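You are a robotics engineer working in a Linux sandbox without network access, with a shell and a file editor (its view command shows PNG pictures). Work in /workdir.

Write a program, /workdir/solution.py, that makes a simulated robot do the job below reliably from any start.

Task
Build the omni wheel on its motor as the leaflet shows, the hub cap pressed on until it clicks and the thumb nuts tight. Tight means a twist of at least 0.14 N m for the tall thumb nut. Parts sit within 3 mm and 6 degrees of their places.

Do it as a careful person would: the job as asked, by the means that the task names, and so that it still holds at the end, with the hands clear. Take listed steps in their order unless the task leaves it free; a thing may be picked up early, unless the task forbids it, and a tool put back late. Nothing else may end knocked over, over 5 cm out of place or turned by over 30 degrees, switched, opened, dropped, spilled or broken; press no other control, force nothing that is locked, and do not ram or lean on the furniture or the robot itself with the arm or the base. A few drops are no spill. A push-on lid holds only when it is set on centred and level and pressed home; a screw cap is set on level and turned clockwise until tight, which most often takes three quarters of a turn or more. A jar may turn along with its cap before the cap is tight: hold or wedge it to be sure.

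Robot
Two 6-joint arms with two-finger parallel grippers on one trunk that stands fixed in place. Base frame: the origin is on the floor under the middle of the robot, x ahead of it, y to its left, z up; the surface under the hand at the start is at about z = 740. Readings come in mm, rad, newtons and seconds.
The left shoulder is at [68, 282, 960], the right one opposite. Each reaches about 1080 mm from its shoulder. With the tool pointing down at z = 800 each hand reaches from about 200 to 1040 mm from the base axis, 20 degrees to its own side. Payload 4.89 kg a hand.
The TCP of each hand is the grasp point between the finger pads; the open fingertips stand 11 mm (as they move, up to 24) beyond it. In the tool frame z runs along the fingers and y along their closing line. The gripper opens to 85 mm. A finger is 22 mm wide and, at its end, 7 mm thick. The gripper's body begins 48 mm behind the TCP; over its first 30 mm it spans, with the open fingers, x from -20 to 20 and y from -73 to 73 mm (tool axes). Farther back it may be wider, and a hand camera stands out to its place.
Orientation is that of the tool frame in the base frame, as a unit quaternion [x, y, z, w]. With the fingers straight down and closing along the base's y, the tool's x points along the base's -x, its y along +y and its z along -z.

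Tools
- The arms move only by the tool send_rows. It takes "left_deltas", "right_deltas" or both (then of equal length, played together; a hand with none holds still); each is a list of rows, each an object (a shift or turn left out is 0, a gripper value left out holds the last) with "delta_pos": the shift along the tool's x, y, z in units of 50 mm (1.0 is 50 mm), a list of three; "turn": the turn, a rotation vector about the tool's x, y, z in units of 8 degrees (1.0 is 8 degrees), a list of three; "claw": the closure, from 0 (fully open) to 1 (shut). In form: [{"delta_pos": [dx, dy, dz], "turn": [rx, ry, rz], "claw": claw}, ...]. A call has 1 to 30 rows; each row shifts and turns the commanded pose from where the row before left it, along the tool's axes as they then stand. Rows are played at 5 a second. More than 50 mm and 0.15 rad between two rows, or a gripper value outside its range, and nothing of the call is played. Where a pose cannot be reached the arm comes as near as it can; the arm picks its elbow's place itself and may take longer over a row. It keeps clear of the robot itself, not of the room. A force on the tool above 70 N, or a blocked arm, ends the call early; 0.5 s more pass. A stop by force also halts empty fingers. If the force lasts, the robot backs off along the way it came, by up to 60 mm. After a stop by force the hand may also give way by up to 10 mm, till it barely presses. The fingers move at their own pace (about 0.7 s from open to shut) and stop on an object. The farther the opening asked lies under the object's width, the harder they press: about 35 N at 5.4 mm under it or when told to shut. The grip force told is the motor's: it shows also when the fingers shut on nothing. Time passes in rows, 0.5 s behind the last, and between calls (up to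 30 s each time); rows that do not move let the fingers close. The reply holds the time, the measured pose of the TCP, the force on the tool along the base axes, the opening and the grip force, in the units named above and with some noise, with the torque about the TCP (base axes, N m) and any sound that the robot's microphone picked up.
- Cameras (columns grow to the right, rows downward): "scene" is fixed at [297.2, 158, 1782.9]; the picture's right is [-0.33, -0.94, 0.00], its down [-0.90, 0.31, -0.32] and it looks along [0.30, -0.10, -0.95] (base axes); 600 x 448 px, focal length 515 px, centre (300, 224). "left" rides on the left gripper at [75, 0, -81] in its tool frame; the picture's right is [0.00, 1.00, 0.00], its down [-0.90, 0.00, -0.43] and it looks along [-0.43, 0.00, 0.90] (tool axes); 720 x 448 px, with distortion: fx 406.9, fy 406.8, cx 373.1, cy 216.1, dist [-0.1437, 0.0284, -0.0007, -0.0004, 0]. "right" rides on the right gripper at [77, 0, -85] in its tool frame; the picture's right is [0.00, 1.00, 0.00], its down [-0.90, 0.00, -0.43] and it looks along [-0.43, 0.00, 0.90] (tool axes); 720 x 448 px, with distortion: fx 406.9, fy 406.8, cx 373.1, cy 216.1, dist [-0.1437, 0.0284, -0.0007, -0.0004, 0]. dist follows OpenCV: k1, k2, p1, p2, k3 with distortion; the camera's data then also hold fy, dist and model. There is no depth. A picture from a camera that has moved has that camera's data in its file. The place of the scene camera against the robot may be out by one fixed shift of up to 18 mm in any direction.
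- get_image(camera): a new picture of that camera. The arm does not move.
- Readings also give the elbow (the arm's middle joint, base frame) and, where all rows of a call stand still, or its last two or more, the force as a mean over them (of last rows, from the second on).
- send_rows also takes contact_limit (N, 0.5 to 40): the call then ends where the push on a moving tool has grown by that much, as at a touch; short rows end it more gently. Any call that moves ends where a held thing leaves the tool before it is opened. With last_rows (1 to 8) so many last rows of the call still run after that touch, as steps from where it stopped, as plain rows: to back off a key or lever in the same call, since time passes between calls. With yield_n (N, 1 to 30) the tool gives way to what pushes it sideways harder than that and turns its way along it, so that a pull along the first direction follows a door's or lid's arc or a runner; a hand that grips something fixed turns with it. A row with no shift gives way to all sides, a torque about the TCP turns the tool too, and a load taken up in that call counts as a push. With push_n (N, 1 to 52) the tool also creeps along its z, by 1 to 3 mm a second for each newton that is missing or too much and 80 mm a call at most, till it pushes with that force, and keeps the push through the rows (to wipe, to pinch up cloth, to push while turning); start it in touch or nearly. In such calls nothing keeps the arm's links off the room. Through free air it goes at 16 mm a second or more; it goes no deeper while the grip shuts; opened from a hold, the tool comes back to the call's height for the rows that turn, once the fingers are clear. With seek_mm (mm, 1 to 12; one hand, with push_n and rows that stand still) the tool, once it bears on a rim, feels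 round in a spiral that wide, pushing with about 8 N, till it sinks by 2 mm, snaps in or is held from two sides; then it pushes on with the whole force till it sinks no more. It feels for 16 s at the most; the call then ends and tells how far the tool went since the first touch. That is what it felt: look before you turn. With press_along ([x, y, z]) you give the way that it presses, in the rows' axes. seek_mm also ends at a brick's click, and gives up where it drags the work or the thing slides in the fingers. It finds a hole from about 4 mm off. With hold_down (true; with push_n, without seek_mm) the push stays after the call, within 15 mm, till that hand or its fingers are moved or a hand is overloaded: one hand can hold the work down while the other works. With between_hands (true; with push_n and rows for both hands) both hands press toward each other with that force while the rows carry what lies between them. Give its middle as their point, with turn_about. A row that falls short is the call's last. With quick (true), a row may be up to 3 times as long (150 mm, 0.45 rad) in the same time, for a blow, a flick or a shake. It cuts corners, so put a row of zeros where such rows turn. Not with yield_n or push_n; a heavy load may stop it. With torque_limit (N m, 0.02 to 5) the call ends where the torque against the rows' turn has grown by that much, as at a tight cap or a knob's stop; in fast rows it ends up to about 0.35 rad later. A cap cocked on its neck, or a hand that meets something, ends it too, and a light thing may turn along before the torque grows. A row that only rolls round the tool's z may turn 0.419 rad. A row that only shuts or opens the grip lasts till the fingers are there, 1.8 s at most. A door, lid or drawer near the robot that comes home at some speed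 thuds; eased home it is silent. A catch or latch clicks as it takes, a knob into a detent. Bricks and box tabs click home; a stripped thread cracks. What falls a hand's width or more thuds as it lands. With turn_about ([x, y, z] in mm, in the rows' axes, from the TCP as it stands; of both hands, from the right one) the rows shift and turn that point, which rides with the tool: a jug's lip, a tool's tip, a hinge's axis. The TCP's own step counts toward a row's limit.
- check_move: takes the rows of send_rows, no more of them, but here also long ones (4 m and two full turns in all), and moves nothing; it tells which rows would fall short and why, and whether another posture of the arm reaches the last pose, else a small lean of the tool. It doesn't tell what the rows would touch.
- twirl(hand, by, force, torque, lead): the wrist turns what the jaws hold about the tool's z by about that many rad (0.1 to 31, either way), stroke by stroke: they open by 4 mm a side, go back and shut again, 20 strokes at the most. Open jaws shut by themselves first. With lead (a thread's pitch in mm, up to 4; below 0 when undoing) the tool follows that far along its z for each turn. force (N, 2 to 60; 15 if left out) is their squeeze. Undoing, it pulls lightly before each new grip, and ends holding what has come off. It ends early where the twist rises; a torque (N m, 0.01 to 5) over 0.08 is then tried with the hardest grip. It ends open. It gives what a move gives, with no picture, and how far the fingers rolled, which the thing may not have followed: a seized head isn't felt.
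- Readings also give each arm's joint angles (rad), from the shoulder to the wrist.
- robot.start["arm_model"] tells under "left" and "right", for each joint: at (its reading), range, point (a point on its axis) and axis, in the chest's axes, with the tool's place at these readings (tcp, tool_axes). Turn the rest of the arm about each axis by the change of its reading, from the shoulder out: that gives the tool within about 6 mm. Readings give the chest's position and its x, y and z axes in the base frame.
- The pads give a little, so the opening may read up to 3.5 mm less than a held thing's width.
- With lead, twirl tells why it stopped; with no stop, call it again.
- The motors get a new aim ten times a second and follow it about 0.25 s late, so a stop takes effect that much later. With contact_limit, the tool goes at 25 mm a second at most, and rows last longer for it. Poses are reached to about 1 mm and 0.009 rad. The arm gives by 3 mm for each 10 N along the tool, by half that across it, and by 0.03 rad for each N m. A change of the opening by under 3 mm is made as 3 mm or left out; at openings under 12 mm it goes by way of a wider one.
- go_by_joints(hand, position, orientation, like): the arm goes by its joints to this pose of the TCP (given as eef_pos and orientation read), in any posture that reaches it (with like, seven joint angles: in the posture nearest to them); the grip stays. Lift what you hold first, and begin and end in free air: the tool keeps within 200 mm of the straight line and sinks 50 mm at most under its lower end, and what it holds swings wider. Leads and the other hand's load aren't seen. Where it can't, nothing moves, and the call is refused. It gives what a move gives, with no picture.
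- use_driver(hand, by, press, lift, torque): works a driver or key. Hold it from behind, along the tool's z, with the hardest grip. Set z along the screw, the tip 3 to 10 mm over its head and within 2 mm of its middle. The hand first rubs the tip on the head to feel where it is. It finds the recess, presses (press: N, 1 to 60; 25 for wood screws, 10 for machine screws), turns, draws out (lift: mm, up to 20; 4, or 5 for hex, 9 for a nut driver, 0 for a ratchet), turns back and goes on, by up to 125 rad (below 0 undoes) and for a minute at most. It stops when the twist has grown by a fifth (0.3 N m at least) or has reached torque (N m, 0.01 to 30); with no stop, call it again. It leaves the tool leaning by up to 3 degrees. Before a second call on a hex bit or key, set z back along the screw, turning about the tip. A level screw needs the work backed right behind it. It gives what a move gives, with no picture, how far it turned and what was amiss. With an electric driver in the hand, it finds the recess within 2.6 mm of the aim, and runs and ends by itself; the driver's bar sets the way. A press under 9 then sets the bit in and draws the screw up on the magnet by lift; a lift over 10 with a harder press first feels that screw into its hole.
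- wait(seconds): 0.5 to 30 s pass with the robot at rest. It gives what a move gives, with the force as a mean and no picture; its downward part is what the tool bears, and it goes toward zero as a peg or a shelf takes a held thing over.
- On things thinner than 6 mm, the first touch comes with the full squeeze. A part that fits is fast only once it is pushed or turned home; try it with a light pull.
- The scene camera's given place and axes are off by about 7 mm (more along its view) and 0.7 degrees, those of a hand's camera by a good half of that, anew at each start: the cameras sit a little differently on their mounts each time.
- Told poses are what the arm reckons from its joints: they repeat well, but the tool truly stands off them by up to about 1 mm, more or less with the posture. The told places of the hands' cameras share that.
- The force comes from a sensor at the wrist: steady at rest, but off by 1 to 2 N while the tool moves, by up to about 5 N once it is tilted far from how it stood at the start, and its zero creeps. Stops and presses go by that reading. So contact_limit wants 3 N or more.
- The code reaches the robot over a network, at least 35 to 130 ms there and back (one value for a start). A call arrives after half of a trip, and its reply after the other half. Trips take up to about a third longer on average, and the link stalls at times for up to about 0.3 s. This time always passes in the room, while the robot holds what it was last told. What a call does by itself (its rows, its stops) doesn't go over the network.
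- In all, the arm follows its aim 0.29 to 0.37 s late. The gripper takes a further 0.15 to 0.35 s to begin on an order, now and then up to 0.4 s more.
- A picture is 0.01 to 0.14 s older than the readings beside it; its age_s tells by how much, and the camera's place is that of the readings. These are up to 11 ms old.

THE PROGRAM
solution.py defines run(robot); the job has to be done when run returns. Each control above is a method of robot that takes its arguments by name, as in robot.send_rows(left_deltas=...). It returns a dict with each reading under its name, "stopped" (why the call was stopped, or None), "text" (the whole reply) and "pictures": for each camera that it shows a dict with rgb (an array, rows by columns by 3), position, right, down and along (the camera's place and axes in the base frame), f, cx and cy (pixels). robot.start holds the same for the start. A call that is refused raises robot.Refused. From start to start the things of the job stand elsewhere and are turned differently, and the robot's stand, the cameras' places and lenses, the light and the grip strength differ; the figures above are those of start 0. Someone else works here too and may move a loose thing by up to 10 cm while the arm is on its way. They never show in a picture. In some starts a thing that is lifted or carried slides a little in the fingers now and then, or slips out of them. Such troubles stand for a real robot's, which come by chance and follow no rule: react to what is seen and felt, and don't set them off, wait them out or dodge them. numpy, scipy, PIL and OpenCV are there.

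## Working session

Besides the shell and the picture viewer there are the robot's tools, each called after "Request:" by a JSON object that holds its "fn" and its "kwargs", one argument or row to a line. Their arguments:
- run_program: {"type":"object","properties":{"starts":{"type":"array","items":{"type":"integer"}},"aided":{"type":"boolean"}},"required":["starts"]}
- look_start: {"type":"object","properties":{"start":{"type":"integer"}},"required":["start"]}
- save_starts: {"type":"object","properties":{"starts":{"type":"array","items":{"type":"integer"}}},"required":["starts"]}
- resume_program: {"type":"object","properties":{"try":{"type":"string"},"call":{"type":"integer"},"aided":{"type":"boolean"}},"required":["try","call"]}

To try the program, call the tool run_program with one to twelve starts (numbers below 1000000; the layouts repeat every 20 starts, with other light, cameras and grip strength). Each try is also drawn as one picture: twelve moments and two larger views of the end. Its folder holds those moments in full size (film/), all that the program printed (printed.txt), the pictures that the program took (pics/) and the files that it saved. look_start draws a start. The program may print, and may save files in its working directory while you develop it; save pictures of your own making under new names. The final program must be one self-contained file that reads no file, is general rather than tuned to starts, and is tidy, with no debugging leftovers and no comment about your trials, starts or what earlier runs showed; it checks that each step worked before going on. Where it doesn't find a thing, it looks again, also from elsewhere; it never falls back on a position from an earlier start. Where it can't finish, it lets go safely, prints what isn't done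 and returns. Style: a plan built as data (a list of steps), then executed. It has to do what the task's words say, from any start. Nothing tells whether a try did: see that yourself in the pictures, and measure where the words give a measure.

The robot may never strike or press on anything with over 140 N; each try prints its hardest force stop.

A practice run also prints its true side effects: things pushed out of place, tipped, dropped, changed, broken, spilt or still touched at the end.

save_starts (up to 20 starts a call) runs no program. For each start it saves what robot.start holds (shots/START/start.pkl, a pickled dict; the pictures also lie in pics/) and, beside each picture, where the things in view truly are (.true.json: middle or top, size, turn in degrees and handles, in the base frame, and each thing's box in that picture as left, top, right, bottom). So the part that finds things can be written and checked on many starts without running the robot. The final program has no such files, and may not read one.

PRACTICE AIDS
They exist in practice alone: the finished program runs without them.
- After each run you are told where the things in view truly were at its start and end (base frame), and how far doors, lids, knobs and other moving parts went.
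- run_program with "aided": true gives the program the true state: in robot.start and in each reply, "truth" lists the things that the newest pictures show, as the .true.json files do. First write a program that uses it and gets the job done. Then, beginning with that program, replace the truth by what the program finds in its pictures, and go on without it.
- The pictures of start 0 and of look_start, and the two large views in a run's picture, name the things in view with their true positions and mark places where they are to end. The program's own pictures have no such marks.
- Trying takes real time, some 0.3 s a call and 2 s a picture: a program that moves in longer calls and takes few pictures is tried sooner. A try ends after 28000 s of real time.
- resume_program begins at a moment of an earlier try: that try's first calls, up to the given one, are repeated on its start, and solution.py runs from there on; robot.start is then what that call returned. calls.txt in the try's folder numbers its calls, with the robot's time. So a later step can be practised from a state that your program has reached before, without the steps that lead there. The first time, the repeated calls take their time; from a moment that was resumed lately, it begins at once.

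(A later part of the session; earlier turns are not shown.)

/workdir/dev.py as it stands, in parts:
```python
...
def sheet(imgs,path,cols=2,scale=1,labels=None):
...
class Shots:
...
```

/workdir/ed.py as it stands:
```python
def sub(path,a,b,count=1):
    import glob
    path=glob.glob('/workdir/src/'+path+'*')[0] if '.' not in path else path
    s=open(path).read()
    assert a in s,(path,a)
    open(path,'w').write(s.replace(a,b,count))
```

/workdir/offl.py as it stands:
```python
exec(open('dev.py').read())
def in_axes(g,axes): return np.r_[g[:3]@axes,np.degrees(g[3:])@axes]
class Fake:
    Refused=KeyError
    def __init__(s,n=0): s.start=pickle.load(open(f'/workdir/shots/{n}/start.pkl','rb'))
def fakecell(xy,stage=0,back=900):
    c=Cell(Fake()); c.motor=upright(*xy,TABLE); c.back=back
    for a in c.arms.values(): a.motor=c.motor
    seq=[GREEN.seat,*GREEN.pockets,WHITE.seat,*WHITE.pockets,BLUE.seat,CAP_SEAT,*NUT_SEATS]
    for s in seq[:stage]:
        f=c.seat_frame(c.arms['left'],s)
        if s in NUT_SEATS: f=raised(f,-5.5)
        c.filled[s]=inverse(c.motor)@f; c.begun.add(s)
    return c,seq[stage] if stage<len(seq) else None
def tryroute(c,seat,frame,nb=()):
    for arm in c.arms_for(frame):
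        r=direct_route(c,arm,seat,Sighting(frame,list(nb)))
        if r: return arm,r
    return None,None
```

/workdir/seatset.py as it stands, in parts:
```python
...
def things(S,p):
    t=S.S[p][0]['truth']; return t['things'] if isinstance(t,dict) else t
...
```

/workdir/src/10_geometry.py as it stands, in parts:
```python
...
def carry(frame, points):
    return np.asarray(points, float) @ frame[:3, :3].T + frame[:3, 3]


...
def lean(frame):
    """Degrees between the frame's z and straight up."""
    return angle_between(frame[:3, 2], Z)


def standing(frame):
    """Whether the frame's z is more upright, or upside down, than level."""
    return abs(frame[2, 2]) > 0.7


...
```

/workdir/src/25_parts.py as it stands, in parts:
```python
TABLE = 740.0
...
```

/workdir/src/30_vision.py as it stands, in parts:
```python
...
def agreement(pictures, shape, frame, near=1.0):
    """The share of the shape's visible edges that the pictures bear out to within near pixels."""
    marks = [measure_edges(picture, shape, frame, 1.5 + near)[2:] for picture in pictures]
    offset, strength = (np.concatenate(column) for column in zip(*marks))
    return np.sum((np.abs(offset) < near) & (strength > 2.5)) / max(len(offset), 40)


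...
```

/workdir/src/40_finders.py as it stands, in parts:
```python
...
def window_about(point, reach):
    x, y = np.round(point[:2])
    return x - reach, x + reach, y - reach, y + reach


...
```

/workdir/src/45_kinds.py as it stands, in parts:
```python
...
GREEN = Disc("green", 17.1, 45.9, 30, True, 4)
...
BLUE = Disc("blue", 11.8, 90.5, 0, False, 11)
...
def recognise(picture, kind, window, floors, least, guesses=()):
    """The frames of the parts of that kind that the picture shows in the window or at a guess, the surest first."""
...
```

View /workdir/tmp/v.png

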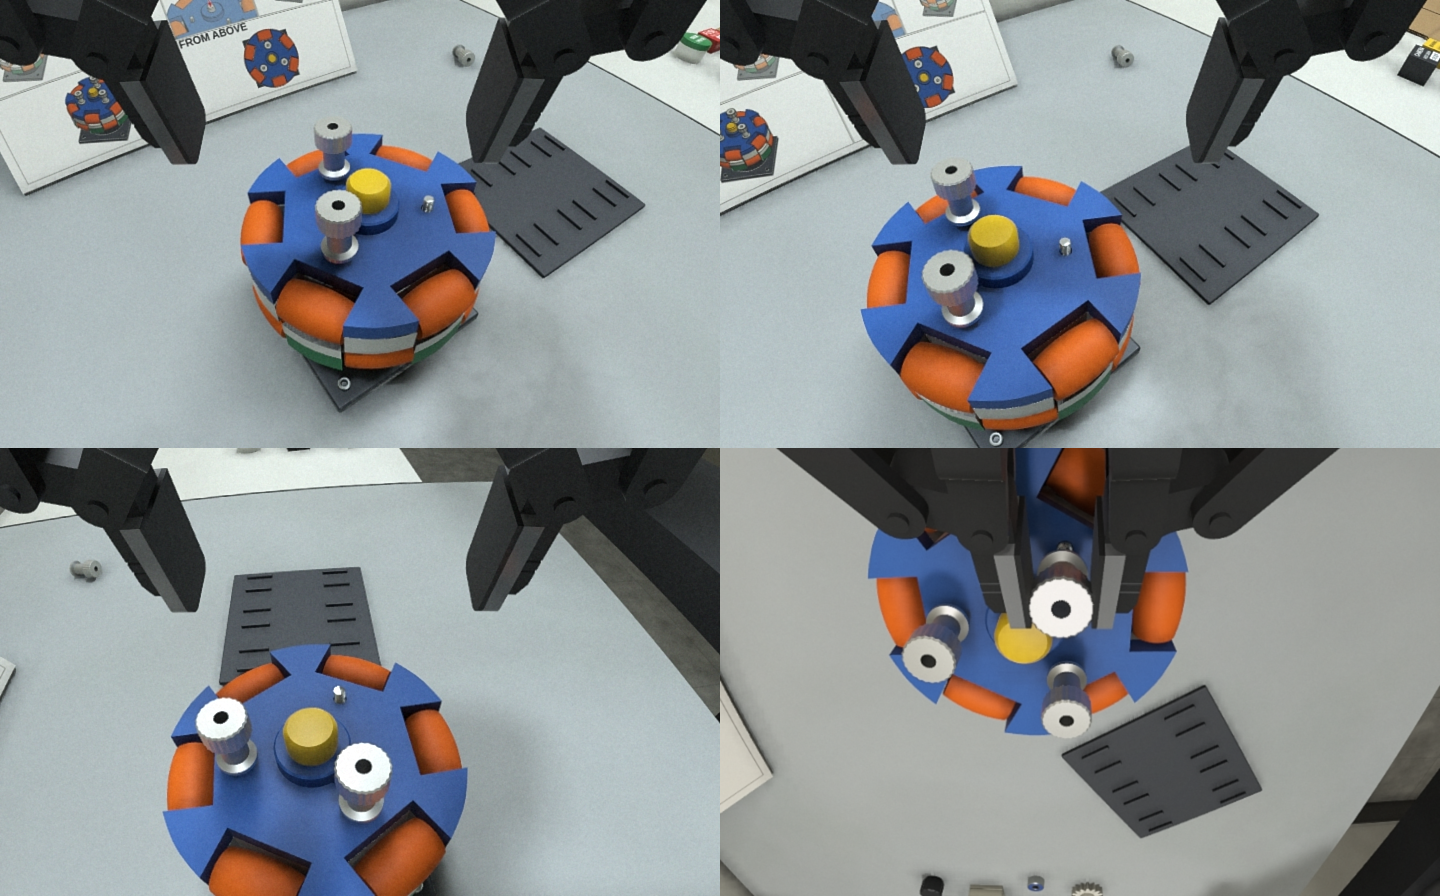

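```bash
cd /workdir && python3 - <<'EOF'
exec(open('seatset.py').read())
S=Shots('021_start89')
print([t for t in things(S,15) if t['name']=='wheel disc'])
ims=[S[p].rgb[::-1,::-1] for p in (13,15,18,33)]
S=Shots('021_start85')
for p in range(len(S)):
    th=things(S,p) or []
    r=[t for t in th if t['name']=='wheel roller' and 759<t['centre'][2]<790]
    if r: print(p,r[0]['centre'],r[0].get('tilt'),end='; ')
sheet(ims,'tmp/v.png',cols=2)
EOF
echo; grep -n "DROP\|TROUBLE\|examine roller.*True\|examine roller.*76[0-9]\.\|sweep.*(" runs/021_start85/log.txt | cut -c1-220 | sed -n '8,60p'
```

```text
[{'name': 'wheel disc', 'centre': [629.0, 90.0, 808.0], 'size': [141.0, 147.0, 26.0], 'yaw': -78.0, 'tilt': 56, 'foot_top_z': [724.0, 893.0]}, {'name': 'wheel disc', 'centre': [768.0, 38.0, 758.0], 'size': [147.0, 147.0, 36.0], 'yaw': -96.0, 'tilt': 0, 'foot_top_z': [740.0, 776.0]}, {'name': 'wheel disc', 'centre': [761.0, -136.0, 750.0], 'size': [147.0, 141.0, 21.0], 'yaw': -88.0, 'tilt': 0, 'foot_top_z': [740.0, 761.0]}]
46 [641.0, -109.0, 762.0] 90; 47 [641.0, -109.0, 762.0] 90; 48 [641.0, -109.0, 762.0] 90; 49 [641.0, -109.0, 762.0] 90; 50 [641.0, -109.0, 762.0] 90; 97 [561.0, 113.0, 765.0] 159; 98 [561.0, 113.0, 765.0] 159; 99 [561.0, 113.0, 765.0] 159; 100 [561.0, 113.0, 765.0] 159; 101 [561.0, 113.0, 765.0] 159; 102 [561.0, 113.0, 765.0] 159; 103 [561.0, 113.0, 765.0] 159; 104 [561.0, 113.0, 765.0] 159; 105 [561.0, 113.0, 765.0] 159; 106 [561.0, 113.0, 765.0] 159; 107 [561.0, 113.0, 765.0] 159; 108 [561.0, 113.0, 765.0] 159; 109 [561.0, 113.0, 765.0] 159; 110 [561.0, 113.0, 765.0] 159; 111 [561.0, 113.0, 765.0] 159; 112 [561.0, 113.0, 765.0] 159; 113 [561.0, 113.0, 765.0] 159; 114 [561.0, 113.0, 765.0] 159; 115 [561.0, 113.0, 765.0] 159; 116 [561.0, 113.0, 765.0] 159;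 117 [561.0, 113.0, 765.0] 159; 118 [561.0, 113.0, 765.0] 159; 119 [561.0, 113.0, 765.0] 159; 120 [561.0, 113.0, 765.0] 159; 121 [561.0, 113.0, 765.0] 159; 122 [561.0, 113.0, 765.0] 159; 123 [561.0, 113.0, 765.0] 159; 124 [561.0, 113.0, 765.0] 159; 125 [561.0, 113.0, 765.0] 159; 126 [561.0, 113.0, 765.0] 159; 127 [561.0, 113.0, 765.0] 159; 128 [561.0, 113.0, 765.0] 159; 129 [561.0, 113.0, 765.0] 159; 130 [561.0, 113.0, 765.0] 159; 131 [561.0, 113.0, 765.0] 159; 132 [561.0, 113.0, 765.0] 159; 133 [561.0, 113.0, 765.0] 159; 134 [561.0, 113.0, 765.0] 159; 135 [561.0, 113.0, 765.0] 159; 136 [561.0, 113.0, 765.0] 159; 137 [561.0, 113.0, 765.0] 159; 138 [561.0, 113.0, 765.0] 159; 139 [561.0, 113.0, 765.0] 159; 140 [561.0, 113.0, 765.0] 159; 141 [561.0, 113.0, 765.0] 159; 142 [561.0, 113.0, 765.0] 159; 143 [561.0, 113.0, 765.0] 159; 144 [561.0, 113.0, 765.0] 159; 145 [561.0, 113.0, 765.0] 159; 146 [561.0, 113.0, 765.0] 159; 147 [561.0, 113.0, 765.0] 159; 148 [561.0, 113.0, 765.0] 159; 149 [561.0, 113.0, 765.0] 159; 150 [561.0, 113.0, 765.0] 159; 151 [561.0, 113.0, 765.0] 159; 152 [561.0, 113.0, 765.0] 159; 153 [561.0, 113.0, 765.0] 159; 154 [561.0, 113.0, 765.0] 159; 155 [561.0, 113.0, 765.0] 159; 156 [561.0, 113.0, 765.0] 159; 157 [561.0, 113.0, 765.0] 159; 158 [561.0, 113.0, 765.0] 159; 159 [561.0, 113.0, 765.0] 159; 160 [561.0, 113.0, 765.0] 159; 161 [561.0, 113.0, 765.0] 159; 162 [561.0, 113.0, 765.0] 159; 163 [561.0, 113.0, 765.0] 159; 164 [561.0, 113.0, 765.0] 159; 165 [561.0, 113.0, 765.0] 159; 166 [561.0, 113.0, 765.0] 159; 167 [561.0, 113.0, 765.0] 159; 168 [561.0, 113.0, 765.0] 159; 169 [561.0, 113.0, 765.0] 159; 170 [561.0, 113.0, 765.0] 159; 171 [561.0, 113.0, 765.0] 159; 172 [561.0, 113.0, 765.0] 159; 173 [561.0, 113.0, 765.0] 159; 174 [561.0, 113.0, 765.0] 159; 175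 [561.0, 113.0, 765.0] 159; 176 [561.0, 113.0, 765.0] 159; 177 [561.0, 113.0, 765.0] 159; 178 [561.0, 113.0, 765.0] 159; 179 [561.0, 113.0, 765.0] 159; 180 [561.0, 113.0, 765.0] 159; 181 [561.0, 113.0, 765.0] 159; 182 [561.0, 113.0, 765.0] 159; 183 [561.0, 113.0, 765.0] 159; 184 [561.0, 113.0, 765.0] 159; 185 [561.0, 113.0, 765.0] 159; 186 [561.0, 113.0, 765.0] 159; 187 [561.0, 113.0, 765.0] 159; 188 [561.0, 113.0, 765.0] 159; 189 [561.0, 113.0, 765.0] 159; 190 [561.0, 113.0, 765.0] 159; 191 [561.0, 113.0, 765.0] 159; 192 [561.0, 113.0, 765.0] 159; 193 [561.0, 113.0, 765.0] 159; 194 [561.0, 113.0, 765.0] 159; 195 [561.0, 113.0, 765.0] 159; 196 [561.0, 113.0, 765.0] 159; 197 [561.0, 113.0, 765.0] 159; 198 [561.0, 113.0, 765.0] 159; 199 [561.0, 113.0, 765.0] 159; 200 [561.0, 113.0, 765.0] 159; 201 [561.0, 113.0, 765.0] 159; 202 [561.0, 113.0, 765.0] 159; 203 [561.0, 113.0, 765.0] 159; 204 [561.0, 113.0, 765.0] 159; 205 [561.0, 113.0, 765.0] 159; 206 [561.0, 113.0, 765.0] 159; 207 [561.0, 113.0, 765.0] 159; 208 [561.0, 113.0, 765.0] 159; 209 [561.0, 113.0, 765.0] 159; 210 [561.0, 113.0, 765.0] 159; 211 [561.0, 113.0, 765.0] 159; 212 [561.0, 113.0, 765.0] 159; 213 [561.0, 113.0, 765.0] 159; 214 [561.0, 113.0, 765.0] 159; 215 [561.0, 113.0, 765.0] 159; 216 [561.0, 113.0, 765.0] 159; 217 [561.0, 113.0, 765.0] 159; 218 [561.0, 113.0, 765.0] 159; 219 [561.0, 113.0, 765.0] 159; 220 [561.0, 113.0, 765.0] 159; 221 [561.0, 113.0, 765.0] 159; 222 [561.0, 113.0, 765.0] 159; 223 [561.0, 113.0, 765.0] 159; 224 [561.0, 113.0, 765.0] 159; 225 [561.0, 113.0, 765.0] 159; 226 [561.0, 113.0, 765.0] 159; 227 [561.0, 113.0, 765.0] 159; 228 [561.0, 113.0, 765.0] 159; 229 [561.0, 113.0, 765.0] 159; 230 [561.0, 113.0, 765.0] 159; 231 [561.0, 113.0, 765.0] 159; 232 [561.0, 113.0, 765.0] 159; 233 [561.0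, 113.0, 765.0] 159; 234 [561.0, 113.0, 765.0] 159; 235 [561.0, 113.0, 765.0] 159; 236 [561.0, 113.0, 765.0] 159; 237 [561.0, 113.0, 765.0] 159; 238 [561.0, 113.0, 765.0] 159; 239 [561.0, 113.0, 765.0] 159; 240 [561.0, 113.0, 765.0] 159; 241 [561.0, 113.0, 765.0] 159; 242 [561.0, 113.0, 765.0] 159; 243 [561.0, 113.0, 765.0] 159; 244 [561.0, 113.0, 765.0] 159; 245 [561.0, 113.0, 765.0] 159; 246 [561.0, 113.0, 765.0] 159; 247 [561.0, 113.0, 765.0] 159; 248 [561.0, 113.0, 765.0] 159; 249 [561.0, 113.0, 765.0] 159; 250 [561.0, 113.0, 765.0] 159; 251 [561.0, 113.0, 765.0] 159; 252 [561.0, 113.0, 765.0] 159; 253 [561.0, 113.0, 765.0] 159; 254 [561.0, 113.0, 765.0] 159; 255 [561.0, 113.0, 765.0] 159; 256 [561.0, 113.0, 765.0] 159; 257 [561.0, 113.0, 765.0] 159; 258 [561.0, 113.0, 765.0] 159; 259 [561.0, 113.0, 765.0] 159; 260 [561.0, 113.0, 765.0] 159; 261 [561.0, 113.0, 765.0] 159; 262 [561.0, 113.0, 765.0] 159; 263 [561.0, 113.0, 765.0] 159; 264 [561.0, 113.0, 765.0] 159; 265 [561.0, 113.0, 765.0] 159; 266 [561.0, 113.0, 765.0] 159; 267 [561.0, 113.0, 765.0] 159; 268 [561.0, 113.0, 765.0] 159; 269 [561.0, 113.0, 765.0] 159; 270 [561.0, 113.0, 765.0] 159; 271 [561.0, 113.0, 765.0] 159; 272 [561.0, 113.0, 765.0] 159; 273 [561.0, 113.0, 765.0] 159; 274 [561.0, 113.0, 765.0] 159; 275 [561.0, 113.0, 765.0] 159; 276 [561.0, 113.0, 765.0] 159; 277 [561.0, 113.0, 765.0] 159; 278 [561.0, 113.0, 765.0] 159; 279 [561.0, 113.0, 765.0] 159; 280 [561.0, 113.0, 765.0] 159; 281 [561.0, 113.0, 765.0] 159; 
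84:[c183 p41 t406] examine roller [552.26 -25.6  766.05] True [(([586.1, -75.8, 752.4]), 0.99), (([ 644.3, -119.6,  759. ]), 0.97), (([ 561.2, -118.4,  758.3]), 0.99)]
85:[c185 p42 t423] examine roller [586.1  -75.82 752.43] True [(([585.7, -75.2, 753.2]), 0.99), (([ 644.6, -119.5,  758.8]), 0.96), (([ 561.4, -118.5,  757.8]), 0.95)]
99:[c212 p45 t484] !! DROP roller [  19.07 -110.94  109.87   35.68   89.91   35.42]
100:[c213 p45 t486] !! TROUBLE lay lower roller 5 the roller slipped
103:[c224 p48 t513] examine roller [624.59 -71.64 740.  ] True [(([ 560.3, -118.8,  758.3]), 0.99), (([ 640.6, -109.5,  761.4]), 0.99)]
104:[c226 p49 t524] examine roller [ 640.63 -109.5   761.44] True [(([ 560.2, -118.9,  758.4]), 0.95), (([ 640.3, -109.7,  761.9]), 0.99)]
110:[c236 p51 t547] !! TROUBLE lay lower roller 5 the roller is not to be seen in the fingers
114:[c250 p54 t580] examine roller [ 640.28 -109.31  761.04] True [(([ 560. , -118.9,  758.5]), 0.99), (([ 640.9, -119. ,  757.1]), 0.98)]
128:[c277 p57 t643] !! DROP roller [ 10.33 -86.55 112.39 129.55  89.92  61.89]
129:[c278 p57 t646] !! TROUBLE lay lower roller 6 the roller slipped
132:[c289 p60 t673] examine roller [615.26 -46.91 740.  ] True []
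155:[c323 p67 t743] !! DROP white disc [ 70.44  -1.88 132.02   0.1   -0.15  -3.44]
156:[c324 p67 t746] !! TROUBLE lay the white disc the white disc slipped
167:[c347 p73 t786] !! TROUBLE lay the white disc the white disc slipped
185:[c379 p79 t844] !! DROP roller [   6.44   80.08  115.5   134.28   89.82 -106.56]
186:[c380 p79 t848] !! TROUBLE lay upper roller 2 the roller slipped
189:[c389 p82 t863] examine roller [611.96 119.66 840.55] True [(([647.2, 184. , 752.7]), 0.99), (([580.7, 287.8, 767.1]), 0.73)]
190:[c391 p83 t870] examine roller [647.18 184.02 752.75] True [(([580.6, 289.3, 761.7]), 1.0), (([647.1, 184.5, 752.1]), 0.92)]
215:[c433 p89 t952] !! DROP roller [-69.84  33.21 125.2  -76.47  89.67   5.45]
217:[c434 p89 t955] !! TROUBLE lay upper roller 4 the roller slipped
220:[c443 p92 t969] examine roller [535.45  73.08 840.55] True [(([408.3, -47.7, 753. ]), 0.98), (([588.2, 217.6, 760. ]), 0.86)]
221:[c445 p93 t980] examine roller [588.17 217.59 760.02] True [(([553. , 340.4, 758.3]), 0.83), (([588.7, 218.6, 757.9]), 0.9), (([530.1, 315. , 830.8]), 0.59)]
236:[c470 p96 t1030] !! DROP roller [ -37.8    57.7   134.67 -160.36   89.74  -48.36]
238:[c471 p96 t1034] !! TROUBLE lay upper roller 5 the roller slipped
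241:[c480 p99 t1049] examine roller [567.11  98.14 850.33] True [(([562.2, 111.7, 765. ]), 0.73)]
243:[c484 p101 t1065] examine roller [562.16 111.74 764.95] True [(([412.2, -33.8, 764.9]), 0.86)]
244:[c486 p102 t1074] examine roller [412.19 -33.84 764.95] True [(([408.8, -48.1, 752.5]), 0.95)]
255:[c508 p107 t1124] sweep [ 430. -300.  740.] [(([581.,  73.]), 0.57)]
257:[c512 p109 t1132] sweep [430. -30. 740.] [(([566., 117.]), 0.77)]
261:[c523 p113 t1168] sweep [475.23  39.62 740.05] [(([570., 115.]), 0.7)]
263:[c527 p115 t1176] sweep [605.15 169.71 740.04] [(([560., 107.]), 0.78)]
266:[c533 p118 t1193] sweep [430. 240. 740.] [(([566., 110.]), 0.77)]
268:[c537 p120 t1201] sweep [720. 240. 740.] [(([561., 106.]), 0.6)]
270:[c541 p122 t1210] sweep [430. 510. 740.] [(([563., 106.]), 0.54)]
273:[c549 p126 t1228] examine roller [564. 110. 740.] True [(([561.8, 111.8, 768.9]), 0.62)]
275:[c553 p128 t1242] examine roller [561.79 111.77 768.95] True [(([562.6, 110.7, 769. ]), 0.59)]
277:[c557 p130 t1254] examine roller [562.59 110.67 768.96] True []
278:[c559 p131 t1262] examine roller [605.23  39.71 785.54] True [(([562.9, 111.3, 766.4]), 0.79)]
279:[c561 p132 t1276] examine roller [562.85 111.27 766.4 ] True []
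280:[c561 p132 t1276] !! TROUBLE lay upper roller 6 no roller to be had
284:[c572 p137 t1304] sweep [ 430. -300.  740.] [(([581.,  73.]), 0.52)]
286:[c576 p139 t1312] sweep [430. -30. 740.] [(([569., 118.]), 0.77)]
290:[c587 p143 t1346] sweep [475.23  39.62 740.05] [(([570., 115.]), 0.74)]
292:[c591 p145 t1354] sweep [605.15 169.71 740.04] [(([559., 105.]), 0.67)]
295:[c597 p148 t1371] sweep [430. 240. 740.] [(([566., 110.]), 0.76)]
297:[c601 p150 t1379] sweep [720. 240. 740.] [(([561., 106.]), 0.6)]
299:[c605 p152 t1388] sweep [430. 510. 740.] [(([563., 107.]), 0.54)]
302:[c613 p156 t1405] examine roller [564. 110. 740.] True [(([562. , 111.7, 767.7]), 0.61)]
304:[c617 p158 t1418] examine roller [562.01 111.66 767.68] True []
305:[c619 p159 t1425] examine roller [605.23  39.71 785.54] True [(([562.8, 111.6, 767.5]), 0.78)]
306:[c621 p160 t1437] examine roller [562.83 111.56 767.5 ] True []
307:[c621 p160 t1437] !! TROUBLE lay upper roller 6 no roller to be had
311:[c632 p165 t1464] sweep [ 430. -300.  740.] [(([577.,  67.]), 0.68)]
```

View /workdir/tmp/v.png

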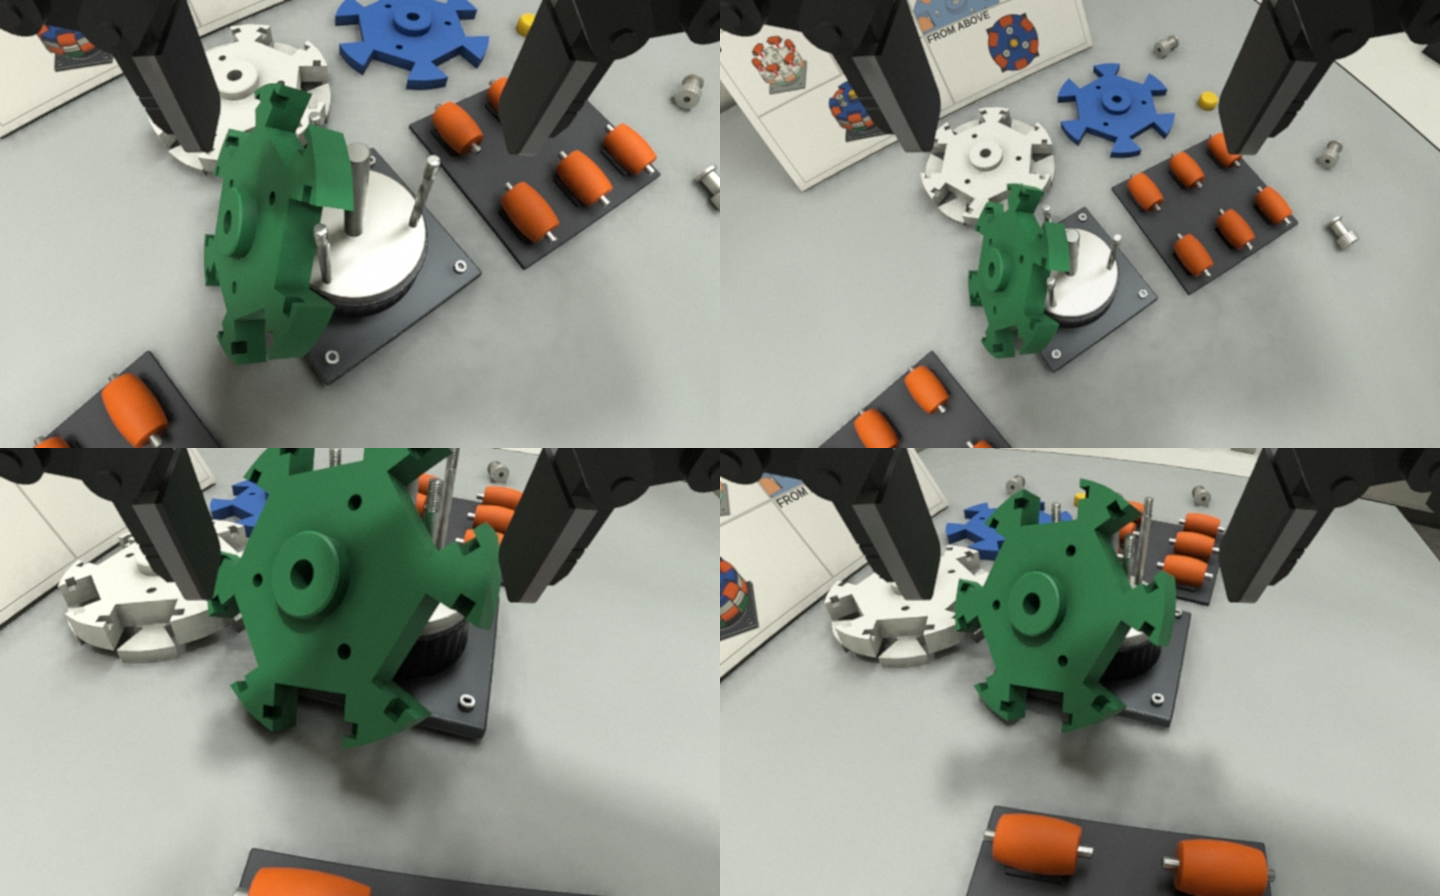

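```bash
cd /workdir && PYTHONPATH=. python3 - <<'EOF'
from ed import sub
sub('40','''            if (standing(frame) and -20 <''','''            if (lean(frame) < 95 and -20 <''')
EOF
cat > tmp/f5.py <<'EOF'
exec(open('seatset.py').read())
def note(*a): pass
ims=[];lab=[]
for run,kind,ps in (('021_start89',GREEN,range(13,36)),('019_start80',BLUE,range(97,114)),('019_start90',BLUE,range(97,114))):
    S=Shots(run); 
    for p in ps:
        pic=S[p]
        if pic.tool is None: continue
        t=[t for t in things(S,p) if t['name']=='wheel disc' and t.get('tilt',0)>20]
        if not t: continue
        t=t[0]; ctr=np.array(t['centre'])
        fr=recognise(pic,kind,window_about(ctr,140),(TABLE,),0.3)
        print(run,p,ctr,t['tilt'],[(carry(f,12*Z).round(),round(lean(f)),round(agreement([pic],kind.shape,f),2)) for f in fr])
        if kind is BLUE and p in (97,99,101,103,105,107): ims.append(pic.rgb[::-1,::-1]); lab.append((run,p))
sheet(ims,'tmp/v.png',cols=3,scale=0.66,labels=lab)
EOF
python3 tmp/f5.py
```

```text
021_start89 13 [629.  90. 808.] 56 [(array([629.,  90., 807.]), 56, np.float64(0.87))]
021_start89 14 [629.  90. 808.] 56 []
021_start89 15 [629.  90. 808.] 56 [(array([629.,  90., 807.]), 56, np.float64(0.87))]
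021_start89 16 [629.  90. 808.] 56 []
021_start89 18 [629.  90. 808.] 56 [(array([629.,  90., 807.]), 56, np.float64(0.92))]
021_start89 19 [629.  90. 808.] 56 [(array([629.,  90., 808.]), 56, np.float64(0.93))]
021_start89 20 [629.  90. 808.] 56 []
021_start89 21 [629.  90. 808.] 56 []
021_start89 22 [629.  90. 808.] 56 []
021_start89 23 [629.  90. 808.] 56 []
021_start89 24 [629.  90. 808.] 56 []
021_start89 25 [629.  90. 808.] 56 []
021_start89 26 [629.  90. 808.] 56 [(array([629.,  89., 807.]), 56, np.float64(0.85))]
021_start89 27 [629.  90. 808.] 56 [(array([671.,  72., 826.]), 75, np.float64(0.31))]
021_start89 28 [629.  90. 808.] 56 []
021_start89 29 [629.  90. 808.] 56 [(array([629.,  90., 807.]), 56, np.float64(0.9))]
021_start89 30 [629.  90. 808.] 56 []
021_start89 31 [629.  90. 808.] 56 []
021_start89 33 [629.  90. 808.] 56 [(array([629.,  90., 807.]), 56, np.float64(0.94))]
021_start89 34 [629.  90. 808.] 56 [(array([629.,  90., 807.]), 56, np.float64(0.89))]
021_start89 35 [629.  90. 808.] 56 [(array([629.,  90., 807.]), 56, np.float64(0.88))]
019_start80 97 [657. -41. 810.] 65 []
019_start80 98 [657. -41. 810.] 65 []
019_start80 100 [657. -41. 810.] 65 []
019_start80 101 [657. -41. 810.] 65 []
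019_start80 102 [657. -41. 810.] 65 []
019_start80 103 [657. -41. 810.] 65 []
019_start80 104 [657. -41. 810.] 65 [(array([658., -43., 810.]), 65, np.float64(0.87))]
019_start80 105 [657. -41. 810.] 65 []
019_start80 106 [657. -41. 810.] 65 []
019_start80 107 [657. -41. 810.] 65 [(array([557., -68., 738.]), 82, np.float64(0.31))]
019_start80 108 [657. -41. 810.] 65 []
019_start80 109 [657. -41. 810.] 65 []
019_start80 110 [657. -41. 810.] 65 []
019_start80 111 [657. -41. 810.] 65 []
019_start80 113 [657. -41. 810.] 65 []
019_start90 97 [709. 114. 810.] 68 []
019_start90 98 [709. 114. 810.] 68 []
019_start90 100 [709. 114. 810.] 68 []
019_start90 101 [709. 114. 810.] 68 []
019_start90 102 [709. 114. 810.] 68 []
019_start90 103 [709. 114. 810.] 68 [(array([710., 112., 810.]), 68, np.float64(0.88))]
019_start90 104 [709. 114. 810.] 68 [(array([710., 111., 810.]), 68, np.float64(0.9))]
019_start90 105 [709. 114. 810.] 68 []
019_start90 106 [709. 114. 810.] 68 []
019_start90 107 [709. 114. 810.] 68 [(array([710., 111., 810.]), 68, np.float64(0.89))]
019_start90 108 [709. 114. 810.] 68 []
019_start90 109 [709. 114. 810.] 68 []
019_start90 110 [709. 114. 810.] 68 []
019_start90 111 [709. 114. 810.] 68 []
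019_start90 113 [709. 114. 810.] 68 []
```

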